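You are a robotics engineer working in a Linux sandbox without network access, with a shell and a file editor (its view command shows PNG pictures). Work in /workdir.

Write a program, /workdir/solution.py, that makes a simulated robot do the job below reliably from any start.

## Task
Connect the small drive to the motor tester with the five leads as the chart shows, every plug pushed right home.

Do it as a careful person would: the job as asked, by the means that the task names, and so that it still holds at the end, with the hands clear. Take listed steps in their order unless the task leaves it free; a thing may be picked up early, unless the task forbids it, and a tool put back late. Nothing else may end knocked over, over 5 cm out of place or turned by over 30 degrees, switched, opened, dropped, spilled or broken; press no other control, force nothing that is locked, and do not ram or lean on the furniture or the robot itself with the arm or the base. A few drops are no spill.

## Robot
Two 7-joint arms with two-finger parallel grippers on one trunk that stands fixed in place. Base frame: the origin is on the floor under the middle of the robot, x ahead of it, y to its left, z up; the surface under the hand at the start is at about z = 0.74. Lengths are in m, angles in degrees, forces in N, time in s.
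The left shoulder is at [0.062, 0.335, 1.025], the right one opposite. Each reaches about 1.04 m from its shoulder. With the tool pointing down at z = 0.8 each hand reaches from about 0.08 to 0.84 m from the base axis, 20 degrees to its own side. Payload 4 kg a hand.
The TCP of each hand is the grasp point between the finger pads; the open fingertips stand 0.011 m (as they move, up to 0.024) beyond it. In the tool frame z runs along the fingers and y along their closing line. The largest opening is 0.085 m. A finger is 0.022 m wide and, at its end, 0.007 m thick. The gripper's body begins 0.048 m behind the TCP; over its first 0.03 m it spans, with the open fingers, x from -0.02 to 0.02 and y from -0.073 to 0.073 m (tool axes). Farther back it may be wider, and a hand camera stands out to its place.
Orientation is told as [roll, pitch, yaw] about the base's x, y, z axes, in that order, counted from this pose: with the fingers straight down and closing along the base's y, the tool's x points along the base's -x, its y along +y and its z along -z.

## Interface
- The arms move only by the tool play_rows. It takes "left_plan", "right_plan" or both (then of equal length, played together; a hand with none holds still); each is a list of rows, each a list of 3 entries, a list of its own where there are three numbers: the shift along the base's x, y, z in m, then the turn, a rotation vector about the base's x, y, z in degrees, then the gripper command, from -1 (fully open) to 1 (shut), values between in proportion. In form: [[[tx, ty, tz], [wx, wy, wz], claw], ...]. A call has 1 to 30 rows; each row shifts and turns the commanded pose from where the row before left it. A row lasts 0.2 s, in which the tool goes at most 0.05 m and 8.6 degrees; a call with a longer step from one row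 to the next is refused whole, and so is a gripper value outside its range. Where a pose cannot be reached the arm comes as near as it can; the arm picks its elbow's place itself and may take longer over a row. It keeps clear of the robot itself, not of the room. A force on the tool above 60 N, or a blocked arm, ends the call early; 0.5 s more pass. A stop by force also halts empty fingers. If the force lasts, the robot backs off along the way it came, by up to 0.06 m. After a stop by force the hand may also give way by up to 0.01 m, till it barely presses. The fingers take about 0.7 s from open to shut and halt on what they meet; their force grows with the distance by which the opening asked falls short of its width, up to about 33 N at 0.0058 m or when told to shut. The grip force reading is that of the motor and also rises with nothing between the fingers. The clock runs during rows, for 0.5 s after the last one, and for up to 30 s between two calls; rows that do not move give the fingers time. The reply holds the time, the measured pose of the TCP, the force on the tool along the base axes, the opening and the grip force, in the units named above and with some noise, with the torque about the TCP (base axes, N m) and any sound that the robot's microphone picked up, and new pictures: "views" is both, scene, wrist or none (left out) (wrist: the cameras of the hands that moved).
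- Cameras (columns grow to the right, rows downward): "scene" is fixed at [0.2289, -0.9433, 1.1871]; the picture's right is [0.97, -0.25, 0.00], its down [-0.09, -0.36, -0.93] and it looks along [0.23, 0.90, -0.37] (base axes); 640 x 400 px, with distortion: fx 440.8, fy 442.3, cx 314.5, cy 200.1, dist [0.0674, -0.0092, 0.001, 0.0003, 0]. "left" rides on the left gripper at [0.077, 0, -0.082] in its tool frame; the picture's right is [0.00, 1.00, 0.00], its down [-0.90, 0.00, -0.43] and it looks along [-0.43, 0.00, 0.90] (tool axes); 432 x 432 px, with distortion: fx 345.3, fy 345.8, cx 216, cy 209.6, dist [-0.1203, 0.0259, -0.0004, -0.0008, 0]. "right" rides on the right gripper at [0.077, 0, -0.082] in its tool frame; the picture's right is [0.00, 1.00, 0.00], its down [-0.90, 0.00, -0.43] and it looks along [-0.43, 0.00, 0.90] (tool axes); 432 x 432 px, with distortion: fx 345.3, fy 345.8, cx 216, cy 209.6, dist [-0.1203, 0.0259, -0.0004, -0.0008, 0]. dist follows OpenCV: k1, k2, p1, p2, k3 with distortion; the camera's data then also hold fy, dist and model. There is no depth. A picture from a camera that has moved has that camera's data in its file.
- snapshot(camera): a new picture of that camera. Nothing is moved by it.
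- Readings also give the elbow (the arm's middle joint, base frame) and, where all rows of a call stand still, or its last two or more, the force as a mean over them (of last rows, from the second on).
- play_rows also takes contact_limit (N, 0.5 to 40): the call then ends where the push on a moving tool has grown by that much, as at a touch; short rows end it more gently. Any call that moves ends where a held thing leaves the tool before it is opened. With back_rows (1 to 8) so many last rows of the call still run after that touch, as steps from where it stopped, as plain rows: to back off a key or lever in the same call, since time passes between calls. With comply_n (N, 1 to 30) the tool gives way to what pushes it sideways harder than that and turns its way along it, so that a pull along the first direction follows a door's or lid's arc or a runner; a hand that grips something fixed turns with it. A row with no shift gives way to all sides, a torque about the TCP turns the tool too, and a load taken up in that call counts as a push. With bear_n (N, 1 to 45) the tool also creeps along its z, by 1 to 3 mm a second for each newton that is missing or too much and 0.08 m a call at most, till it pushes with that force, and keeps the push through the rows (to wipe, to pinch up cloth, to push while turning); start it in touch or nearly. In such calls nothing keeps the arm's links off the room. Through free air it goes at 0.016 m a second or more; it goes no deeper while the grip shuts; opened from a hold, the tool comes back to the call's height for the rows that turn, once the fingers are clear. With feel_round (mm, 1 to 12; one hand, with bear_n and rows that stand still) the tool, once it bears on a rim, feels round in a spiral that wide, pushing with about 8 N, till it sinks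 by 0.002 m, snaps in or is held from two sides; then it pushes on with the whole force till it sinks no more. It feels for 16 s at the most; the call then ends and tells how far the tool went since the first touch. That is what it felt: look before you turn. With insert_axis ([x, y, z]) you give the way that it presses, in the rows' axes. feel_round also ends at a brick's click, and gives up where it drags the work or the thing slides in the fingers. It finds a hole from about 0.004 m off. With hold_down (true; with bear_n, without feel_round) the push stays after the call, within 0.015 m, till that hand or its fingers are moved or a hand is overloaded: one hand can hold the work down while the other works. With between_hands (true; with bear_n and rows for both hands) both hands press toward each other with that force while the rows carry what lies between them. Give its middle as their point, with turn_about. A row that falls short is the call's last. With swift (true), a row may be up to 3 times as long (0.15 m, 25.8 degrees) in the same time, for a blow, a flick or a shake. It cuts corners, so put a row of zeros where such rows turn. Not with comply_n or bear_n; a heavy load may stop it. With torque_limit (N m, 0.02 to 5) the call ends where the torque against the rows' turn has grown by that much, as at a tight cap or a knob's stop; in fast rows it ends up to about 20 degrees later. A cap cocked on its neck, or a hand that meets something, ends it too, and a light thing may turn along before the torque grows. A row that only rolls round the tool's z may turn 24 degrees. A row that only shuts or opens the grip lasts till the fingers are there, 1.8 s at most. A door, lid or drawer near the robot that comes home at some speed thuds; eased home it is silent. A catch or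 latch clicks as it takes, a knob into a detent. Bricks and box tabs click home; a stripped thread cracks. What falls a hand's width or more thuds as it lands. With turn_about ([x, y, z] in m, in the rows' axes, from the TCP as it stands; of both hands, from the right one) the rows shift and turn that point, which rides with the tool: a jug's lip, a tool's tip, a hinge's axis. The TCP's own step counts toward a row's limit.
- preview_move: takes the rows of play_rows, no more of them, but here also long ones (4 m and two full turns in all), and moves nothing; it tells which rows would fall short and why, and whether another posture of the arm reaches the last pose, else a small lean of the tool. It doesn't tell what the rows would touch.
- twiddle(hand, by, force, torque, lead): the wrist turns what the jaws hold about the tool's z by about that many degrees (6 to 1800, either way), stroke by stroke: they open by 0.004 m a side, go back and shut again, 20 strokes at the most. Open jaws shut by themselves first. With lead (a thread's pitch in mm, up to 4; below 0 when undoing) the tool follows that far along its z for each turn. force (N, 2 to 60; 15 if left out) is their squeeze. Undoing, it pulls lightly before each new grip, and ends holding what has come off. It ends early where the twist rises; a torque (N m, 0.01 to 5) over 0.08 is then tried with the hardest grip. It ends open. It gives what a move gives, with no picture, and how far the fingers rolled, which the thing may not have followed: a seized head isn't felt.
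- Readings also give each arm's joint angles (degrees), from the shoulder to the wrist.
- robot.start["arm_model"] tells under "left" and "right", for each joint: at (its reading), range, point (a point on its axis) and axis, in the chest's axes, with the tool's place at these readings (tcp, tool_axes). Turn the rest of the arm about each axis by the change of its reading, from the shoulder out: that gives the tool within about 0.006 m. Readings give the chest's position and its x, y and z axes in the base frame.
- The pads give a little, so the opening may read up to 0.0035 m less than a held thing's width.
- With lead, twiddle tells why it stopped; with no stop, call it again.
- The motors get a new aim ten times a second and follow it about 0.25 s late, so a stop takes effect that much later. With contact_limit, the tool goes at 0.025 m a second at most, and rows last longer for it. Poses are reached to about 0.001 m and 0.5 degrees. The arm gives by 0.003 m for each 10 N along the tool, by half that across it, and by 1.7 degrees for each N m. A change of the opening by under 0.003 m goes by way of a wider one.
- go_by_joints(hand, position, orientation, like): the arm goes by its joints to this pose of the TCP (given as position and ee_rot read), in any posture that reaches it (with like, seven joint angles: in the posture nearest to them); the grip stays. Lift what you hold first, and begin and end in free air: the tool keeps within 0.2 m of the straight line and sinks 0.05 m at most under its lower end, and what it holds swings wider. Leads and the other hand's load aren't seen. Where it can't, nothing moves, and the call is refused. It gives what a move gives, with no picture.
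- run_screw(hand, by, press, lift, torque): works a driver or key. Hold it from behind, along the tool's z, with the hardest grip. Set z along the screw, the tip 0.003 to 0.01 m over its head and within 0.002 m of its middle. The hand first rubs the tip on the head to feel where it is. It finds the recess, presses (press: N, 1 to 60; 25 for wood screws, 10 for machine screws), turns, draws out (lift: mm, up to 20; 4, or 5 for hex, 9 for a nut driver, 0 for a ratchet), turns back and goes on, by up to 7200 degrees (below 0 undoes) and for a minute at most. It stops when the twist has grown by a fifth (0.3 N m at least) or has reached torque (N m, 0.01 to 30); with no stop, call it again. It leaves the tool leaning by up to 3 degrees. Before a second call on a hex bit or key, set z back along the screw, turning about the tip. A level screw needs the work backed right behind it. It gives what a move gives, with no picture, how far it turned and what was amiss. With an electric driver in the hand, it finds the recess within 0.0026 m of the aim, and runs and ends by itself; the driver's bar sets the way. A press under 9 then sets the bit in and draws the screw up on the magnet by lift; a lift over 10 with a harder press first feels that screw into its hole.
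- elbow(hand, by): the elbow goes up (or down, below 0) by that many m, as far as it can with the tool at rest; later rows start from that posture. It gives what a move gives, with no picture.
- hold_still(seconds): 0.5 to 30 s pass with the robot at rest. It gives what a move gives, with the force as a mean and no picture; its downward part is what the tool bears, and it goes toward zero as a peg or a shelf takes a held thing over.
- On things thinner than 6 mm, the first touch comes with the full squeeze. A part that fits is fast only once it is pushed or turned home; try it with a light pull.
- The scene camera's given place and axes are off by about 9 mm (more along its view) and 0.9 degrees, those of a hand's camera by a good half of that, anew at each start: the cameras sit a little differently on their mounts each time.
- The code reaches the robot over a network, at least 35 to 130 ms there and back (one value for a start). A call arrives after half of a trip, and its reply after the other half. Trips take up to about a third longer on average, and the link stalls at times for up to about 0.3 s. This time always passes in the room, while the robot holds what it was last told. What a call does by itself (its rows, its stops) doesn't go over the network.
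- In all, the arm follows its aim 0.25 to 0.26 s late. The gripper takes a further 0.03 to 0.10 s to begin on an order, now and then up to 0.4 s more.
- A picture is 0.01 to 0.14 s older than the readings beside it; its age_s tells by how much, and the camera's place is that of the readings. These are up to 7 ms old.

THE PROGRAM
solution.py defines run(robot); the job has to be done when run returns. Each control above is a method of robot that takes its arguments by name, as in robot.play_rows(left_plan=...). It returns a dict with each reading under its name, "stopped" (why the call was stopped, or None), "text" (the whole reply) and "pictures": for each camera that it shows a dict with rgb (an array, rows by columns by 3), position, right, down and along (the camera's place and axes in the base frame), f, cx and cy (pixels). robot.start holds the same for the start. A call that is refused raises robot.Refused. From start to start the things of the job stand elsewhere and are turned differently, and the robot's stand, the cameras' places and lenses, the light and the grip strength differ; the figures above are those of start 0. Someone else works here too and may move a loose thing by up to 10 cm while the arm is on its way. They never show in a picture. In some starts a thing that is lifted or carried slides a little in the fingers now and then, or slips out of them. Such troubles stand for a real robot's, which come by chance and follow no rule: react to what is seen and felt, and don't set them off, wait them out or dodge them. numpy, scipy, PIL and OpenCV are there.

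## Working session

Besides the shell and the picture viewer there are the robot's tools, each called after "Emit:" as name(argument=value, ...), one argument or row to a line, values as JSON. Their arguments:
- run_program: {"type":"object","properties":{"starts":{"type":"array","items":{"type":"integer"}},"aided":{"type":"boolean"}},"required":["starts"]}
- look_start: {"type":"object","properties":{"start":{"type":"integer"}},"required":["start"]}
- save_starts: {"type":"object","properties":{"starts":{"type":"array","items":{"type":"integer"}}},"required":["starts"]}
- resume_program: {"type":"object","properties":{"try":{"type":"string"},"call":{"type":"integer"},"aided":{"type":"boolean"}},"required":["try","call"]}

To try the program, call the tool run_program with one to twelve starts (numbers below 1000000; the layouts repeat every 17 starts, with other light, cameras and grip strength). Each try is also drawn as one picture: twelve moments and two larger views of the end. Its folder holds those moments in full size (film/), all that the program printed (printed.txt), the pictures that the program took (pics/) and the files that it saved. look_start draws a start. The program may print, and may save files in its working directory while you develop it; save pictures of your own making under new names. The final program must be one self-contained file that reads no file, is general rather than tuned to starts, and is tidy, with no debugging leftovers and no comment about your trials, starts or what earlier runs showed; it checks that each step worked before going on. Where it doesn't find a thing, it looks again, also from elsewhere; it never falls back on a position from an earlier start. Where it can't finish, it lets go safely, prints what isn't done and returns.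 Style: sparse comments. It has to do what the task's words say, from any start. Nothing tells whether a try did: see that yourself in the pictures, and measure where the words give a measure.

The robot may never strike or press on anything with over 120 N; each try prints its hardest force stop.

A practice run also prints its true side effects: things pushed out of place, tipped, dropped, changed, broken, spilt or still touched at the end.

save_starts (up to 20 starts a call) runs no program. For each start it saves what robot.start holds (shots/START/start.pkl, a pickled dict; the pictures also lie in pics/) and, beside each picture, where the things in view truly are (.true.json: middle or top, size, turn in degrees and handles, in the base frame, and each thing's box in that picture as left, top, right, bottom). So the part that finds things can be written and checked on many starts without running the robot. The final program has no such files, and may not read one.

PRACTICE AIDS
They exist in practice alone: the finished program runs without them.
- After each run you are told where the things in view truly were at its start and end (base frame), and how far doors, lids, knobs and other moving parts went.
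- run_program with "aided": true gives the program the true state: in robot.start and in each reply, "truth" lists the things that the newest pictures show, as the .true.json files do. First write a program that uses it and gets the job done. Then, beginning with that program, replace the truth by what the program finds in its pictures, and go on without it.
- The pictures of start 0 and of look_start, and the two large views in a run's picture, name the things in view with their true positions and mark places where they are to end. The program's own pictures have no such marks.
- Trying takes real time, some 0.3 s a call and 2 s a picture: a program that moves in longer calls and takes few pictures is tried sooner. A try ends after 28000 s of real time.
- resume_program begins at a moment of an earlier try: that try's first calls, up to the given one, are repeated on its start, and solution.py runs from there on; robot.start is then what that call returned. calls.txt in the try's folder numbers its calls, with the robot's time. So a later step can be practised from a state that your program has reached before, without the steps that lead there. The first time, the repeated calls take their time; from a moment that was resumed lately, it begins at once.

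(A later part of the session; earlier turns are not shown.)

```bash
cd /workdir && wc -l src/*.py dev/*.py && cat src/a_base.py
```

```text
  225 src/a_base.py
  111 src/b_panel.py
   76 src/c_chart.py
  215 src/d_plug.py
  429 src/e_job.py
   74 dev/ba0.py
   39 dev/base.py
   25 dev/col.py
   12 dev/e1.py
   11 dev/e2.py
   30 dev/e3.py
   24 dev/e4.py
   32 dev/e5.py
   27 dev/lay.py
   21 dev/lib.py
   20 dev/mkset.py
   12 dev/mont.py
   13 dev/mont2.py
   39 dev/prep.py
   50 dev/rec.py
   19 dev/rect0.py
   14 dev/show.py
   23 dev/t_bench.py
   15 dev/t_cal.py
   15 dev/t_chart.py
   11 dev/t_col.py
   23 dev/t_res.py
   16 dev/t_shape.py
 1621 total
"""Wire the drive to the motor tester with the five leads, as the chart shows.

Lengths are in m and angles in degrees. A hand's frame has x ahead, y to the
left and z up when its fingers point down; a plug's x runs towards its tip.
"""
import itertools
from collections import Counter, namedtuple

import cv2
import numpy as np
from scipy.optimize import least_squares
from scipy.spatial.transform import Rotation

UP = np.array([0.0, 0.0, 1.0])
BENCH_Z = 0.74

FINGERTIP = 0.0245
FULL_OPENING = 0.085
CAMERA = np.array([-0.077, 0.0, 0.082])
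CAMERA_TILT = 25.6

SOCKET_PITCH = 0.045
SOCKET_HEIGHT = 0.057
SOCKET_RADIUS = 0.0107

PLUG_RADIUS = 0.0075
PLUG_FACE = 0.017
PLUG_TAIL = 0.029
CABLE = 0.005
LEAD_LENGTH = 0.5
GRIP_BACK = 0.004
TRAVEL_HEIGHT = 0.14

# Log ratios red/green and blue/green, against a neutral surface.
HUES = {"red": (1.1, -0.06), "yellow": (0.2, -0.85), "green": (-0.9, -0.4), "blue": (-0.76, 0.5)}
COLOURS = [*HUES, "white"]


class Stuck(Exception):
    """The job cannot go on."""


def turn(roll=0.0, pitch=0.0, yaw=0.0):
    return Rotation.from_euler("xyz", [roll, pitch, yaw], degrees=True).as_matrix()


def heading(yaw):
    yaw = np.radians(yaw)
    return np.stack([np.cos(yaw), np.sin(yaw), np.zeros_like(yaw)], -1)


def wrap(angle):
    return (angle + 180) % 360 - 180


def norm(vectors):
    return np.linalg.norm(vectors, axis=-1)


def lattice(xs, ys, zs):
    return np.stack(np.meshgrid(xs, ys, zs, indexing="ij"), -1).squeeze()


def span(half, step):
    count = round(half / step)
    return np.arange(-count, count + 1) * step


def look_up(image, pixels):
    """Bilinear samples of an image at pixels of any shape; 0 outside it."""
    flat = pixels.reshape(-1, 2).astype(np.float32)
    rows = np.pad(flat, ((0, -len(flat) % 1024), (0, 0))).reshape(-1, 1024, 2)
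    values = cv2.remap(image, rows, None, cv2.INTER_LINEAR)
    values = values.reshape(-1, *image.shape[2:])[:len(flat)]
    return values.reshape(pixels.shape[:-1] + image.shape[2:])


class View:
    """A hand camera's picture, corrected for how the camera sits on its mount."""

    def __init__(self, picture, mount, tint=0.0):
        axes = Rotation.from_matrix(np.transpose([picture[k] for k in ("right", "down", "along")]))
        self.picture, self.tint = picture, tint
        self.rgb = np.ascontiguousarray(picture["rgb"])
        self.eye = picture["position"] + axes.apply(mount[:3])
        self.axes = (axes * Rotation.from_rotvec(mount[3:])).as_matrix()

    def grey(self):
        return cv2.cvtColor(self.rgb, cv2.COLOR_RGB2GRAY).astype(np.float32)

    def tones(self):
        """Per pixel: the two log colour ratios and the log brightness."""
        red, green, blue = np.moveaxis(np.log(self.rgb + np.float32(8)), -1, 0)
        return (np.dstack([red - green, blue - green, green]) - self.tint).astype(np.float32)

    def project(self, points):
        lens = self.picture
        k1, k2, p1, p2, k3 = lens["dist"]
        local = (points - self.eye) @ self.axes
        depth = np.maximum(local[..., 2], 1e-3)
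        x, y = np.clip(local[..., 0] / depth, -3, 3), np.clip(local[..., 1] / depth, -3, 3)
        r2 = x * x + y * y
        gain = 1 + r2 * (k1 + r2 * (k2 + r2 * k3))
        u = x * gain + 2 * p1 * x * y + p2 * (r2 + 2 * x * x)
        v = y * gain + 2 * p2 * x * y + p1 * (r2 + 2 * y * y)
        return np.stack([u * lens["f"] + lens["cx"], v * lens["fy"] + lens["cy"]], -1)

    def contains(self, pixels):
        """Whether the pixels lie in the picture and clear of the open fingers."""
        lens = self.picture
        rays = (pixels - [lens["cx"], lens["cy"]]) / lens["f"]
        fingers = (rays[..., 1] > 0.09) & (np.abs(rays[..., 0]) > 0.3 + 0.2 * rays[..., 1])
        return ((pixels > 1) & (pixels < np.array(self.rgb.shape[1::-1]) - 2)).all(-1) & ~fingers


class Arm:
    """One arm. Its poses are (position, pitch, yaw) of the TCP."""

    ELBOW_OUT = np.array([-25, 25, -65, 88, 22, 85, 140])

    def __init__(self, robot, name):
        self.robot, self.name = robot, name
        self.side = 1 if name == "left" else -1
        self.reply = robot.start
        self.yaw = self.read("ee_rot")[2]
        self.opening = FULL_OPENING
        self.mount = np.zeros(6)
        self.tint = 0.0
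        model = robot.start["arm_model"][name]
        _, shoulder, _, elbow, _, wrist, _ = np.array(model["point"])
        self.shoulder = robot.start["chest position"] + shoulder
        self.hand_length = norm(model["tcp"] - wrist)
        upper, fore = norm(elbow - shoulder), norm(wrist - elbow)
        bends = np.radians([model["range"][3][1] - 3, 20])
        self.reach = np.sqrt(upper ** 2 + fore ** 2 + 2 * upper * fore * np.cos(bends))

    def read(self, key):
        return np.array(self.reply[f"{self.name}_{key}"], float)

    @property
    def position(self):
        return self.read("position")

    @property
    def frame(self):
        return turn(*self.read("ee_rot"))

    def reaches(self, position, pitch, yaw):
        wrist = position + self.hand_length * turn(0, pitch, yaw)[:, 2]
        distance = norm(wrist - self.shoulder)
        return (distance > self.reach[0]) & (distance < self.reach[1])

    def wound(self, yaw, position):
        """The same heading, counted the way round that the wrist can turn there."""
        x, y, _ = position - self.shoulder
        middle = np.degrees(np.arctan2(y, x)) + self.side * 155
        return middle + wrap(yaw - middle)

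    def play(self, steps, opening=None, rest=0, look=False, **options):
        if opening is not None:
            self.opening = opening
        claw = 1 - 2 * self.opening / FULL_OPENING
        steps = steps + [(np.zeros(3), np.zeros(3))] * (rest or 2 * look)
        rows = [[shift.tolist(), spin.tolist(), claw] for shift, spin in steps]
        while rows:
            plan, rows = rows[:30], rows[30:]
            if look and not rows:
                options["views"] = "wrist"
            self.reply = self.robot.play_rows(**{f"{self.name}_plan": plan}, **options)
            if self.reply["stopped"] or "out of reach" in self.reply["text"]:
                break
        self.yaw += wrap(self.read("ee_rot")[2] - self.yaw)
        return not rows and not self.reply["stopped"]

    def move(self, *poses, step=0.04, **options):
        """Go through the poses in straight lines; tell whether the last was reached."""
        position, angles = self.position, np.append(self.read("ee_rot")[:2], self.yaw)
        steps = []
        for goal, pitch, yaw in poses:
            change = np.array([0, pitch, yaw]) - angles
            count = int(max(norm(goal - position) / step, np.abs(change).sum() / 8.4)) + 1
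            frames = Rotation.from_euler(
                "xyz", np.linspace(angles, angles + change, count + 1), degrees=True)
            spins = (frames[1:] * frames[:-1].inv()).as_rotvec(degrees=True)
            steps += [((goal - position) / count, spin) for spin in spins]
            position, angles = goal, angles + change
        self.yaw = (self.yaw + angles[2]) / 2
        done = self.play(steps, **options)
        askew = np.abs(wrap(self.read("ee_rot") - angles)).max()
        return done and norm(self.position - position) < 0.008 and askew < 3

    def shift(self, by, step=0.02, **options):
        count = int(norm(by) / step) + 1
        return self.play([(by / count, np.zeros(3))] * count, **options)

    def grip(self, opening, **options):
        self.play([], opening, rest=2, **options)
        return self.read("width")

    def view(self):
        pictures = self.reply.get("pictures") or {}
        if self.name not in pictures:
            pictures = self.robot.snapshot(camera=self.name)["pictures"]
        self.reply = {**self.reply, "pictures": {}}
        return View(pictures[self.name], self.mount, self.tint)

    def look_at(self, target, distance, pitch, yaw, above=0.0):
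        """Take a picture with the target so many degrees from its middle towards the fingers."""
        ray = turn(0, -CAMERA_TILT - above, 0) @ -UP
        position = target - turn(0, pitch, yaw) @ (CAMERA + distance * ray)
        self.move((position, pitch, yaw), opening=FULL_OPENING, rest=4, look=True)
        return self.view()

    def relax(self):
        """Bring the elbow up and out again where the posture has drifted."""
        if np.abs(self.read("joint angles") - self.ELBOW_OUT)[:5].max() < 50:
            return
        try:
            self.reply = self.robot.go_by_joints(
                hand=self.name, position=self.position.tolist(),
                orientation=self.read("ee_rot").tolist(), like=self.ELBOW_OUT.tolist())
        except self.robot.Refused:
            pass
```

```bash
cd /workdir && cat src/e_job.py
```

```text
def hand_outline(opening):
    """Points on the surface of the fingers, the gripper's body and its camera."""
    half = opening / 2
    levels = [-FINGERTIP, 0.0, 0.014, 0.027, 0.048, 0.07, 0.078, 0.12]
    widths = [half + 0.007, half + 0.014, half + 0.016, half + 0.033, 0.058, 0.069, 0.069, 0.06]
    depths = [0.011, 0.011, 0.014, 0.02, 0.02, 0.02, 0.038, 0.038]
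    heights = np.arange(-FINGERTIP, 0.12, 0.008)
    sizes = np.transpose([np.interp(heights, levels, depths), np.interp(heights, levels, widths), heights])
    body = lattice([-1, 1], span(1, 0.5), 1).reshape(-1, 1, 3) * sizes
    camera = CAMERA + lattice(*[[-0.028, 0.028]] * 3)
    return np.vstack([body.reshape(-1, 3), camera.reshape(-1, 3)])


def towed(plug, path, shift):
    """Where a plug comes to lie when the far end of this stretch of its cable is shifted."""
    chain = np.vstack([path[::-4], plug.centre])
    links = norm(np.diff(chain, axis=0))
    for _ in range(8):
        chain[0] += shift / 8
        for i, link in enumerate(links):
            offset = chain[i + 1] - chain[i]
            chain[i + 1] = chain[i] + offset * min(1, link / norm(offset))
    x, y, _ = chain[-1] - chain[-2]
    return plug._replace(centre=chain[-1], yaw=np.degrees(np.arctan2(y, x)))


class Job:
    """End 0 of a lead goes to the left box by the left arm, end 1 to the right by the right."""

    def __init__(self, robot):
        self.arms = [Arm(robot, "left"), Arm(robot, "right")]
        self.panels, self.wiring, self.edge = [], None, None
        self.seated, self.misses, self.drags = set(), Counter(), Counter()
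        self.rng = np.random.default_rng(0)

    @property
    def origin(self):
        """The point of the bench midway between the two panels."""
        return (self.panels[0].centre + self.panels[1].centre) / 2 - SOCKET_HEIGHT * UP

    def above(self, point, height):
        return np.append(point[:2], self.origin[2] + height)

    def socket(self, colour, end):
        return self.panels[end].sockets[self.wiring[end][colour]]

    def unseated(self):
        return [key for key in itertools.product(COLOURS, (0, 1)) if key not in self.seated]

    def is_open(self, points, margin=0.004):
        """Whether the points lie on the free part of the bench."""
        free = self.panels[0].local(points)[..., 0] > margin - self.edge
        for panel in self.panels:
            x, y, _ = np.moveaxis(panel.local(points), -1, 0)
            free &= (x < 0.003 - margin) | ((np.abs(y) > 0.155 + margin) & (x < 0.12))
        return free

    def clearance(self, position, pitch, yaw, opening, seated=None):
        """The gap between a hand and the boxes with the plugs that sit in them."""
        hand, gap = position + hand_outline(opening) @ turn(0, pitch, yaw).T, np.inf
        for end, panel in enumerate(self.panels):
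            blocks = [([0, -0.127, -0.1], [0.3, 0.127, 0.047]), ([0, -0.147, -0.1], [0.3, 0.147, -0.043])]
            for colour in COLOURS:
                if (colour, end) in (self.seated if seated is None else seated):
                    socket = panel.local(self.socket(colour, end))
                    blocks.append((socket - [0.052, 0.009, 0.008], socket + [0, 0.009, 0.008]))
            local, (low, high) = panel.local(hand)[:, None], np.swapaxes(blocks, 0, 1)
            gap = min(gap, norm(local - np.clip(local, low, high)).min())
        return gap

    def can_grasp(self, plug, end, seated=None, margin=0.004):
        position = self.above(plug.at([-GRIP_BACK, 0, 0]), FINGERTIP)
        inward = position - (margin - 0.004) * heading(0.0)
        return (self.arms[end].reaches(inward, 0, plug.yaw)
                and self.clearance(position, 0, plug.yaw, plug.width + 0.006, seated) > margin)

    def find_boxes(self):
        for arm in self.arms:
            arm.move((np.array([0.42, arm.side * 0.26, 1.1]), 0, arm.side * 10))
        found = []
        for x, y, pitch in [(0.6, 0.17, -12), (0.7, 0.3, -25), (0.5, 0.22, -15), (0.75, 0.16, -25)]:
            for arm in self.arms:
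                arm.relax()
                found += find_panels(arm.look_at(np.array([x, arm.side * y, 0.8]), 0.45, pitch, 0))
            panels = [panel for _, panel in sorted(found, key=lambda item: -item[0])]
            apart = [panel for panel in panels if norm(panel.centre - panels[0].centre) > 0.24]
            if apart:
                self.panels = sorted([panels[0], apart[0]], key=lambda panel: -panel.centre[1])
                return
        raise Stuck("the tester and the drive were not found")

    def study(self):
        """Measure both panels and read from the chart which lead goes where."""
        for attempt in range(3):
            for end, arm in enumerate(self.arms):
                self.rest(self.arms[1 - end])
                self.panels[end] = calibrate(arm, self.panels[end])
            for aside, distance, pitch in [(0, 0.48, -33), (0.05, 0.54, -40), (-0.07, 0.54, -40)]:
                target = self.origin + self.panels[1].frame @ [0.28, aside * (1 + attempt), 0.21]
                view = self.arms[1].look_at(target, distance, pitch, self.panels[1].yaw + 5, -6)
                self.wiring = read_chart(view, self.panels)
                if self.wiring:
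                    return
        raise Stuck("the chart could not be read")

    def rest(self, arm, ahead=0.0, outward=0.0, down=0.0, look=False):
        """Bring a hand to its place high over its own half of the bench."""
        place = self.origin + [ahead - 0.19, arm.side * (0.24 + outward), 0.41 - down]
        if norm(arm.position - place) > 0.01:
            arm.move((place, 3, arm.side * 3), opening=FULL_OPENING, step=0.049, rest=3 * look)
            arm.relax()

    def make_room(self, end, point):
        other = self.arms[1 - end]
        short = 0.3 - other.side * (other.position[1] - point[1])
        if short > 0.02:
            other.shift(np.array([0, other.side * short, 0]), 0.045)

    def survey(self, outlook):
        """Map the bench; give the loose plugs by (colour, end)."""
        ahead, outward, down = [(0, 0, 0), (0.1, 0.12, 0.08), (0.06, -0.08, 0.1), (-0.04, 0.1, 0.05)][outlook % 4]
        for arm in self.arms:
            self.rest(arm, ahead, outward, down, look=True)
        views = [arm.view() for arm in self.arms]
        if self.edge is None:
            self.edge = front_edge(views, self.origin, self.panels[0].yaw)
        bench = Bench(views, self.origin + [-0.15, 0, PLUG_RADIUS], 0.56, 1.3, self.is_open)
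        loose = {}
        for colour in COLOURS:
            ends = [end for end in (0, 1) if (colour, end) not in self.seated]
            taken = [self.socket(colour, end) for end in (0, 1) if end not in ends]
            plugs = [plug for score, plug in (bench.find_plugs(colour) if ends else [])
                     if score > max(1.05 - 0.08 * outlook, 0.7)
                     and all(norm((plug.centre - socket)[:2]) > 0.05 for socket in taken)]
            plugs = sorted(plugs[:len(ends)], key=lambda plug: -plug.centre[1])
            if len(plugs) == 1 and len(ends) == 2:
                ends = [int(plugs[0].centre[1] < self.origin[1])]
            loose.update({(colour, end): plug for end, plug in zip(ends, plugs)})
        return bench, loose

    def drag(self, bench, key, loose):
        """Pull a plug into the open, with the shut fingers pressed on its cable."""
        (colour, end), plug = key, loose[key]
        arm, others, path = self.arms[end], bench.others(colour), bench.trace(plug)
        neighbours = np.array([np.full(3, 9.0)] + [other.at([x, 0, 0]) for other in loose.values()
                                                   if other is not plug for x in span(0.024, 0.012)])
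        busy = cv2.GaussianBlur(others, (0, 0), 12)
        every = set(itertools.product(COLOURS, (0, 1)))
        options = []
        for index in range(3, len(path), 2):
            point = path[index]
            press = self.press_pose(arm, point)
            if press is None or norm(neighbours - point).min() < 0.022 or len(options) > 700:
                continue
            position, pitch, yaw = press
            sole = point + lattice(span(0.013, 0.001), span(0.009, 0.001), 0) @ turn(yaw=yaw).T
            base = 0.05 * index + 8 * bench.under(others, sole).mean()
            base += 2 * (bench.under(bench.lead(colour), sole).mean() < 0.08)
            base += 0.4 * self.drags[key] * self.rng.random()
            for way, length in itertools.product(span(180, 15)[1:], (0.04, 0.07, 0.1, 0.13, 0.16)):
                shift = length * heading(way)
                track = np.linspace(point, point + shift, 30)
                result = towed(plug, path[:index + 1], shift)
                slack = LEAD_LENGTH - 0.005 * index - norm(track[-1] - self.socket(colour, 1 - end))
                if (norm(result.centre - plug.centre) < 0.02 or (slack < 0 and (colour, 1 - end) in self.seated)
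                        or not self.is_open(np.array([track[-1], result.centre]), 0.04).all()
                        or not arm.reaches(position + shift, pitch, yaw)
                        or any(self.clearance(position + part * shift, pitch, yaw, 0) < 0.003
                               for part in (0.15, 0.4, 0.7, 1))):
                    continue
                cost = base + 4 * length + 8 * bench.under(busy, result.centre)
                cost += 100 * length * bench.under(busy, track).mean()
                cost += 2 * (norm(track[:, None] - neighbours).min() < 0.025)
                cost += 2 * (norm(neighbours - result.centre).min() < 0.04)
                cost += 5 * (not self.can_grasp(result, end, margin=0.02))
                cost += 1 * (not self.can_grasp(result, end, every, margin=0.015))
                options.append((cost + 0.2 * self.drags[key] * self.rng.random(), press, shift))
        self.drags[key] += 1
        self.misses[key] = 0
        if not options:
            return
        cost, (position, pitch, yaw), shift = min(options, key=lambda option: option[0])
        print("drag", key, plug.centre, "cost", cost, position, pitch, yaw, shift) #DBG
        self.make_room(end, position)
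        over = position + turn(0, min(pitch, 0), yaw) @ [0, 0, TRAVEL_HEIGHT - FINGERTIP]
        if arm.move((over, pitch, yaw), opening=0.0):
            arm.move((position + 0.025 * UP, pitch, yaw), step=0.025)
            arm.move((position - 0.004 * UP, pitch, yaw), step=0.003, contact_limit=2.5)
            if arm.position[2] < position[2] + 0.008:
                arm.shift(shift, 0.008, bear_n=4)
        self.rise(arm)

    def press_pose(self, arm, point):
        """A pose in which the shut fingertips rest on the cable at this point, if there is one."""
        for pitch, swing, back in [(0, 0, 0), (-8, 0, 0), (-10, 0, 0.004), (-10, 0, 0.008),
                                   (10, 0, 0), (16, 0, 0.003), (22, 0, 0.005), (0, 45, 0), (0, 90, 0)]:
            yaw = self.panels[0].yaw + arm.side * swing
            position = self.above(point, CABLE) + turn(0, pitch, yaw) @ [-back, 0, FINGERTIP]
            if arm.reaches(position, pitch, yaw) and self.clearance(position, pitch, yaw, 0) > 0.003:
                return position, pitch, yaw
        return None

    def rise(self, arm, **options):
        height = self.origin[2] + TRAVEL_HEIGHT - arm.position[2]
        if height > 0.005:
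            arm.shift(height * UP, 0.025, **options)

    def inspect(self, arm, plug):
        """Look at a plug closely from both sides; None if it does not lie there."""
        yaw, views = arm.wound(plug.yaw, plug.centre), []
        for aside in (0.03, -0.03):
            spot = self.above(plug.at([0.005, aside, 0]), TRAVEL_HEIGHT)
            arm.move((spot, 0, yaw), opening=FULL_OPENING, rest=3, look=True)
            views.append(arm.view())
        bench = Bench(views, self.above(plug.centre, PLUG_RADIUS), 0.2, 0.2, self.is_open)
        for score, found in bench.find_plugs(plug.colour):
            if score > 0.6 and norm(found.centre - plug.centre) < 0.03:
                fits = [fit_plug(found._replace(yaw=found.yaw + way), views, (0.004, 0.002, 0.003, 4, 3))
                        for way in (0, 180)]
                found, share = max(fits, key=lambda fit: fit[1] + 0.03 * (fit is fits[0]))
                print("inspect", score, [f[1] for f in fits], bench.crowding(found), CMP(found)) #DBG
                if share > 0.7:
                    return found, *bench.crowding(found)
        return None

    def pick(self, end, plug):
        """Take a plug by its body and lift it; give the pose it was taken in and its place in the hand."""
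        arm = self.arms[end]
        self.make_room(end, plug.centre)
        seen = self.inspect(arm, plug)
        if seen is None:
            return None
        plug, crowded, covered = seen
        if covered > 0.05 or not self.can_grasp(plug, end, margin=0.002):
            self.misses[plug.colour, end] += 1
            return None
        hold = plug.at([-GRIP_BACK, 0, 0])
        floor = self.panels[end].centre[2] - SOCKET_HEIGHT + (CABLE if crowded > 0.01 else 0.001)
        position = np.append(hold[:2], max(hold[2] - 0.007, floor) + FINGERTIP)
        yaw = arm.wound(plug.yaw, position)
        near = arm.move((self.above(position, TRAVEL_HEIGHT), 0, yaw), opening=plug.width + 0.006, rest=1)
        if near and arm.move((position + 0.03 * UP, 0, yaw), step=0.03):
            arm.move((position + 0.018 * UP, 0, yaw), contact_limit=3)
            arm.move((position, 0, yaw), step=0.004, contact_limit=3)
            if arm.position[2] - FINGERTIP < hold[2] - 0.0005 and abs(arm.grip(0.0) - plug.width) < 0.003:
                held = plug._replace(centre=(plug.centre - arm.position) @ arm.frame * [1, 0, 1], yaw=0.0)
                self.rise(arm)
                if abs(arm.read("width") - plug.width) < 0.003:
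                    return (position, 0, yaw), held
            arm.grip(max(arm.read("width"), plug.width) + 0.006)
        self.rise(arm)
        return None

    def put_down(self, arm, pose):
        position, pitch, yaw = pose
        self.rise(arm)
        if arm.read("width") > 0.002:
            arm.move((self.above(position, TRAVEL_HEIGHT), pitch, yaw),
                     (position + 0.04 * UP, pitch, yaw), step=0.025)
            arm.move(pose, contact_limit=3)
        arm.grip(0.026)
        self.rise(arm)

    def aim(self, key, held, gap):
        """The hand's pose that sets the held plug's tip so far before its socket."""
        panel, pitch = self.panels[key[1]], np.clip(-held.pitch, -25, 4)
        tip = turn(0, pitch, panel.yaw) @ held.at([PLUG_FACE + held.pin, 0, 0])
        return self.socket(*key) - gap * panel.frame[:, 0] - tip, pitch, panel.yaw

    def depth(self, end, held):
        arm = self.arms[end]
        tip = arm.position + arm.frame @ held.at([PLUG_FACE + held.pin, 0, 0])
        return self.panels[end].local(tip)[0]

    def check_hold(self, arm, held):
        """Where the plug sits in the fingers now; None if it is gone or badly held."""
        _, pitch, yaw = arm.read("ee_rot")
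        expected = Plug(held.colour, arm.position + arm.frame @ held.centre, pitch + held.pitch, yaw)
        view = arm.view()
        seen, share = fit_plug(expected, [view], (0.004, 0.0004, 0.003, 5, 0.7))
        print("hold", share, "was", held.centre, held.pitch, CMP(expected), "now", CMP(seen)) #DBG
        held = Plug(held.colour, (seen.centre - arm.position) @ arm.frame, seen.pitch - pitch, 0.0)
        return held if share > 0.6 and arm.read("width") > 0.012 else None

    def insert(self, key, held):
        """Carry the held plug to its socket and push it home; tell whether it is."""
        end = key[1]
        arm, axis = self.arms[end], self.panels[end].frame[:, 0]
        position, pitch, yaw = self.aim(key, held, 0.022)
        if not arm.move((self.above(position, TRAVEL_HEIGHT), pitch, yaw), (position, pitch, yaw), step=0.025):
            return False
        for attempt in range(3):
            arm.move(self.aim(key, held, 0.008), contact_limit=4, rest=3, look=True)
            held = self.check_hold(arm, held)
            if held is None:
                break
            arm.move(self.aim(key, held, 0.004), contact_limit=4)
            arm.move(self.aim(key, held, -0.008), step=0.003, contact_limit=6)
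            print("depth", self.depth(end, held)) #DBG
            if self.depth(end, held) < 0.004:
                arm.play([], rest=2, bear_n=10, feel_round=4 + 2 * attempt, insert_axis=axis.tolist())
                print("depth", self.depth(end, held)) #DBG
            if self.depth(end, held) > 0.004 and self.push_home(end, held):
                return True
            arm.shift(-axis * (self.depth(end, held) + 0.008), 0.005)
        arm.shift(-0.02 * axis, 0.01)
        return False

    def push_home(self, end, held):
        """Push till the plug goes no further, and let go if that is all the way."""
        arm, axis = self.arms[end], self.panels[end].frame[:, 0]
        for force in (20, 28):
            arm.shift(axis * (held.pin - self.depth(end, held) + 0.02), 0.003, contact_limit=force)
            short = held.pin - self.depth(end, held)
            print("short", short) #DBG
            if short < (0.0035 if "snap" in arm.reply["text"] else 0.0015):
                arm.grip(held.width + 0.009)
                arm.shift(0.02 * UP - 0.003 * axis, 0.01)
                self.rise(arm)
                return True
        return False

    def connect(self, key, plug):
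        taken = self.pick(key[1], plug)
        if taken and self.insert(key, taken[1]):
            self.seated.add(key)
            return
        self.misses[key] += 1
        if taken:
            self.put_down(self.arms[key[1]], taken[0])

    def check_panel(self, end):
        """See that each plug of a panel is right home; tell whether all were."""
        arm, panel, good = self.arms[end], self.panels[end], True
        self.rest(self.arms[1 - end])
        views = [arm.look_at(panel.at([-0.02, aside, 0]), 0.25, 0, panel.yaw, -6) for aside in (0.02, -0.02)]
        for colour in COLOURS:
            home = Plug(colour, self.socket(colour, end) - PLUG_FACE * panel.frame[:, 0], 0.0, panel.yaw)
            plug, share = fit_plug(home, views, (0.005, 0.0005, 0.0005, 0.5, 0.5))
            print("check", colour, end, share, home.local(plug.centre), CMP(plug)) #DBG
            if share < 0.6:
                self.seated.discard((colour, end))
            elif home.local(plug.centre)[0] < -0.002:
                self.push_again(end, plug)
            else:
                continue
            good = False
        self.rest(arm)
        return good

    def push_again(self, end, plug):
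        arm, held = self.arms[end], Plug(plug.colour, np.array([GRIP_BACK, 0, -0.018]), 0.0, 0.0)
        position = plug.at(-held.centre)
        arm.move((self.above(position, TRAVEL_HEIGHT), 0, plug.yaw), opening=plug.width + 0.009, rest=2)
        if arm.move((position, 0, plug.yaw), contact_limit=4) and arm.grip(0.0) > 0.012:
            self.push_home(end, held)
        arm.grip(plug.width + 0.009)
        self.rise(arm)

    def next_step(self, bench, loose):
        """Free a plug that no hand gets at, or else connect the one that is least in the way."""
        def hemmed_in(key):
            plug = loose[key]
            near = [plug.local(other.at([x, 0, 0])) for other in loose.values() if other is not plug
                    for x in span(0.016, 0.004)]
            return any(abs(x + GRIP_BACK) < 0.014 and abs(y) < 0.028 for x, y, _ in near)

        def cost(key):
            (colour, end), (crowded, covered) = key, bench.crowding(loose[key])
            barred = sum(not self.can_grasp(plug, other[1], self.seated | {key})
                         for other, plug in loose.items() if other != key)
            return (3 * barred + 20 * hemmed_in(key) + 10 * (covered > 0.05) + (crowded > 0.01)
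                    + self.drags[key] ** 2 / 10 - 1.5 * ((colour, 1 - end) in self.seated)
                    + 5 * norm((loose[key].centre - self.socket(*key)) * [1, 0.3, 0]))

        walled = [key for key, plug in loose.items() if not self.can_grasp(plug, key[1])]
        ready = [key for key in loose if key not in walled]
        urgent = [key for key in walled if self.drags[key] < 3 or not ready]
        if urgent:
            key = min(urgent, key=lambda k: loose[k].centre[0] + 0.03 * self.drags[k])
            self.drag(bench, key, loose)
            return
        key = min(ready, key=cost)
        print("next", key, loose[key].centre, loose[key].yaw, cost(key)) #DBG
        if self.misses[key] >= 2 or (hemmed_in(key) and self.drags[key] % 3 < 2):
            self.drag(bench, key, loose)
        else:
            self.connect(key, loose[key])

    def work(self):
        self.find_boxes()
        self.study()
        outlook = 0
        for _ in range(70):
            if not self.unseated():
                if all([self.check_panel(end) for end in (0, 1)]):
                    return
                continue
            bench, loose = self.survey(outlook)
            SURVEY(self, bench, loose) #DBG
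            if loose:
                outlook = 0
                self.next_step(bench, loose)
            elif outlook < 8:
                outlook += 1
            else:
                raise Stuck("a plug was not found")
        raise Stuck("too many attempts failed")

    def withdraw(self):
        """Set down what a hand still holds, and bring both clear."""
        for arm in self.arms:
            if self.panels:
                if arm.opening == 0 and arm.read("width") > 0.002:
                    spot = self.origin + [-0.15, arm.side * 0.2, FINGERTIP + 0.002]
                    self.put_down(arm, (spot, 0, arm.yaw))
                self.rise(arm)
                self.rest(arm)


def run(robot):
    job = Job(robot)
    try:
        job.work()
        print("All five leads are connected as the chart shows, and every plug is home.")
    except (Stuck, robot.Refused) as trouble:
        left = [f"{colour} at the {('tester', 'drive')[end]}" for colour, end in job.unseated()]
        print(f"Not finished: {trouble}. Not plugged in: {', '.join(left) or 'none, but unchecked'}.")
        job.withdraw()
```

```bash
cd /workdir && cat src/d_plug.py
```

```text
class Plug(namedtuple("Plug", "colour centre pitch yaw")):
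    """A plug, placed by the middle of its body."""

    @property
    def frame(self):
        return turn(0, self.pitch, self.yaw)

    @property
    def pin(self):
        return 0.013 if self.colour == "white" else 0.018

    @property
    def width(self):
        return 0.017 if self.colour == "white" else 0.015

    def at(self, local):
        return self.centre + np.asarray(local) @ self.frame.T

    def local(self, points):
        return (points - self.centre) @ self.frame

    def parts(self):
        """The corners of its pin, body, strain relief and first bit of cable."""
        def turned(*profile):
            return np.vstack([upright_ring(20) * radius + [x, 0, 0] for x, radius in profile]) / 1000

        def flat(half_width, *profile):
            return np.array([[x, y, z] for x, z in profile for y in (-half_width, half_width)]) / 1000

        tail = [turned((-29, 3.3), (-17, 4.9)), turned((-40, 3.5), (-29, 3.5))]
        if self.colour == "white":
            return [flat(5.8, (17, 2.5), (29.6, 2.5), (17, -2.5)),
                    flat(8.2, (-16.5, 7), (17, 7), (-16, -6.5))] + tail
        return [turned((17, 2.8), (33.6, 2.8), (34.6, 1.9)),
                turned((-17, 6.4), (-16, 7.4), (16.5, 7.4), (17.3, 6.4))] + tail


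def outline(plug, view, with_pin=True):
    """Points of a plug on its outline in a view, their outward normals, and which are the pin's."""
    hulls, found = [], []
    for part in plug.parts():
        pixels = np.float32(view.project(plug.at(part)))
        order = cv2.convexHull(pixels, returnPoints=False).ravel()
        hulls.append(np.column_stack([part, pixels])[np.r_[order, order[0]]])
    for index in range(0 if with_pin else 1, 3):
        hull = hulls[index]
        lengths = np.r_[0, norm(np.diff(hull[:, 3:], axis=0)).cumsum()]
        stops = np.linspace(0, lengths[-1], (30, 60, 24)[index], endpoint=False) + 0.5
        for stop, edge in zip(stops, np.searchsorted(lengths, stops).clip(1, len(hull) - 1)):
            step = (hull[edge] - hull[edge - 1]) / (lengths[edge] - lengths[edge - 1])
            place = hull[edge] + step * (stop - lengths[edge])
            if all(cv2.pointPolygonTest(np.float32(other[:, 3:]), place[3:].tolist(), True) < -0.7
                   for other in hulls[not with_pin:] if other is not hull):
                found.append((place[:3], [step[4], -step[3]], index == 0))
    return [np.array(column) for column in zip(*found)]


def standing_out(view, colour):
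    """A mix of the colour channels in which this colour is bright."""
    mixes = {"red": (1, -1, 0), "yellow": (0.7, 0.3, -1), "green": (-0.8, 1.4, -0.6),
             "blue": (-1, 0, 1), "white": (1.6, 0, -0.8)}
    rgb = view.rgb / np.exp([view.tint[0], 0, view.tint[1]])
    return np.float32(np.maximum(rgb @ mixes[colour], 0) / np.percentile(rgb, 70))


def fit_plug(plug, views, spread, with_pin=True):
    """Lay a plug's outline on its edges in the views; also tell the share of it that fits.

    The spread gives how far it may be off along its own axes, in pitch and in yaw.
    """
    rng, spread = np.random.default_rng(0), np.array(spread)
    metal = "white" if plug.colour == "white" else "yellow"
    images = [np.dstack([standing_out(v, plug.colour), standing_out(v, metal)]) for v in views]
    mean, scatter, fitted = np.zeros(5), np.eye(5), plug
    for reach in (4, 4, 3, 3, 2, 2, 1.5, 1.5, 1.2, 1.2, 1.2, 1.2):
        trials = np.vstack([mean, rng.multivariate_normal(mean, scatter, 500)])
        changes = trials * spread
        angles = changes[:, 3:] + [plug.pitch, plug.yaw]
        frames = Rotation.from_euler("yz", angles, degrees=True).as_matrix()
        steps = []
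        for view, image in zip(views, images):
            points, normals, on_pin = outline(fitted, view, with_pin)
            pixels = view.project(plug.at(changes[:, None, :3]) + points @ frames.swapaxes(1, 2))
            smooth = cv2.GaussianBlur(image, (0, 0), reach / 2)
            inner, outer = (look_up(smooth, pixels + way * reach * normals) for way in (-1, 1))
            steps.append(np.where(on_pin, (inner - outer)[..., 1], (inner - outer)[..., 0]))
        steps = np.hstack(steps)
        scores = np.log1p(np.maximum(steps, 0) / 0.08).mean(1) - 0.004 * (trials ** 2).sum(1)
        best = trials[np.argsort(-scores)[:30]]
        scatter = (best - mean).T @ (best - mean) / len(best) + 1e-5 * np.eye(5)
        mean = best[:12].mean(0)
        change = mean * spread
        fitted = Plug(plug.colour, plug.at(change[:3]), plug.pitch + change[3], plug.yaw + change[4])
    return fitted, np.mean(steps[0] > 0.07)


class Bench:
    """The leads as seen from above, in cells of a millimetre."""

    CELL = 0.001

    def __init__(self, views, middle, depth, width, is_open):
        points = lattice(middle[0] + span(depth / 2, self.CELL),
                         middle[1] + span(width / 2, self.CELL), middle[2])
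        self.points = points
        self.leads = np.zeros((len(COLOURS), *points.shape[:2]), np.float32)
        nearest = np.where(is_open(points), np.inf, 0)
        for view in views:
            pixels, distance = view.project(points), norm(points - view.eye)
            seen = view.contains(pixels) & (nearest > 0)
            if seen.any():
                taken = seen & (distance < nearest)
                self.leads[:, taken] = self.classify(look_up(view.tones(), pixels), seen)[:, taken]
                nearest[taken] = distance[taken]

    @staticmethod
    def classify(tones, seen):
        """Each lead's share of each cell."""
        usual = np.median(tones[seen][::7], 0)
        tones[~seen] = usual
        shares = [hue_share(tones, colour, usual[:2]) / 0.3 - 1.2 for colour in HUES]
        coloured = cv2.dilate(np.max(shares, 0), np.ones((5, 5))) > 0.2
        light = np.where(coloured, 0, (tones - usual) @ [0.8, -0.4, 1])
        ground = (cv2.medianBlur(np.uint8(np.clip(128 + 100 * light, 0, 255)), 55) - 128.0) / 100
        neutral = norm(tones[..., :2]) < 0.17
        shares.append(((light - ground) / 0.2 - 0.75) * (neutral & ~coloured))
        return np.clip(shares, 0, 1)

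    def under(self, layer, points):
        cells = (points - self.points[0, 0])[..., 1::-1] / self.CELL
        return look_up(np.asarray(layer, np.float32), cells)

    def lead(self, colour):
        return self.leads[COLOURS.index(colour)]

    def find_plugs(self, colour):
        """Plugs of a colour as (score, plug), the clearest first."""
        lead, found = self.lead(colour), []
        thickness = cv2.GaussianBlur(lead, (0, 0), 6)
        for _ in range(6):
            cell = np.unravel_index(thickness.argmax(), thickness.shape)
            if thickness[cell] < 0.45:
                break
            score, plug = self.match(colour, self.points[cell], span(0.012, 0.003), span(180, 8))
            score, plug = self.match(colour, plug.centre, span(0.003, 0.001), plug.yaw + span(8, 2))
            cv2.circle(thickness, (int(cell[1]), int(cell[0])), 18, 0, -1)
            found.append((score, plug))
        found.sort(key=lambda item: -item[0])
        return [(score, plug) for i, (score, plug) in enumerate(found)
                if all(norm(plug.centre - other.centre) > 0.03 for _, other in found[:i])]

    def match(self, colour, centre, offsets, yaws):
        """The best fit of a plug's shape: a thick body, bare flanks and a cable at one end."""
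        def cover(xs, ys):
            local = lattice(xs, ys, 0) * self.CELL
            points = centres[:, None, None, None] + np.einsum("kij,xyj->kxyi", frames, local)
            return self.under(self.lead(colour), points)

        centres = (centre + lattice(offsets, offsets, 0)).reshape(-1, 3)
        frames = np.array([turn(yaw=yaw) for yaw in yaws])
        length, fan = span(15, 3), span(10, 2)
        patches = [(1.0, length, span(6, 3)), (-0.8, length, [-11, 11]),
                   (0.2, [-26, -21], [-2, 2]), (-0.3, [-25, -21, 21, 25], [-7, 7])]
        score = sum(weight * cover(xs, ys).mean((2, 3)) for weight, xs, ys in patches)
        for way in (-1, 1):
            score -= 0.3 * way * cover(way * np.arange(38, 56, 4), fan).max(3).mean(2)
        i, k = np.unravel_index(score.argmax(), score.shape)
        return score[i, k], Plug(colour, centres[i], 0.0, yaws[k])

    def others(self, colour):
        return np.delete(self.leads, COLOURS.index(colour), 0).max(0)

    def crowding(self, plug):
        """The share of the fingers' places that cables take, and of the body that they cover."""
        length = span(0.012, self.CELL) - GRIP_BACK
        beside = plug.width / 2 + np.arange(0.001, 0.012, self.CELL)
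        beside = plug.at(lattice(length, np.r_[beside, -beside], 0))
        others = self.others(plug.colour)
        own = self.under(self.lead(plug.colour), beside) * (np.abs(plug.local(beside)[..., 1]) > 0.013)
        taken = np.maximum(self.under(others, beside), own) > 0.5
        covered = self.under(others, plug.at(lattice(span(0.016, self.CELL), span(0.005, self.CELL), 0)))
        return taken.mean(), np.mean(covered > 0.5)

    def trace(self, plug):
        """The course of the cable from a plug's tail on, a point each 5 mm."""
        lead = cv2.GaussianBlur(self.lead(plug.colour) + 0.25 * self.others(plug.colour), (0, 0), 1.5)
        path, yaw = [plug.at([-PLUG_TAIL, 0, 0])], plug.yaw + 180
        while len(path) < 60:
            bends = span(35, 5)
            ahead = path[-1] + heading(yaw + bends)[:, None] * np.arange(0.003, 0.022, 0.003)[:, None]
            share = self.under(lead, ahead).mean(1) - 0.001 * np.abs(bends)
            if share.max() < 0.08 and len(path) > 4:
                break
            yaw += bends[share.argmax()]
            path.append(path[-1] + 0.005 * heading(yaw))


def front_edge(views, origin, yaw):
    """How far before the origin the bench ends: the one long straight edge there."""
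    depths, best = np.arange(0.1, 0.5, 0.002), (0.15, 0.45)
    for slant in span(3, 0.5):
        points = origin + lattice(-depths, span(0.5, 0.01), 0) @ turn(yaw=yaw + slant).T
        steps = np.full(points.shape[:2], np.nan)
        for view in views:
            pixels = view.project(points)
            tones = look_up(view.tones(), pixels)
            step = norm(np.roll(tones, 2, 0) - np.roll(tones, -2, 0))
            steps = np.fmax(steps, np.where(np.roll(view.contains(pixels), -2, 0), step, np.nan))
        for depth, row in zip(depths[2:-2], steps[2:-2]):
            if np.isfinite(row).sum() > 30:
                best = max(best, (np.nanpercentile(row, 30), depth))
    return best[1]
```

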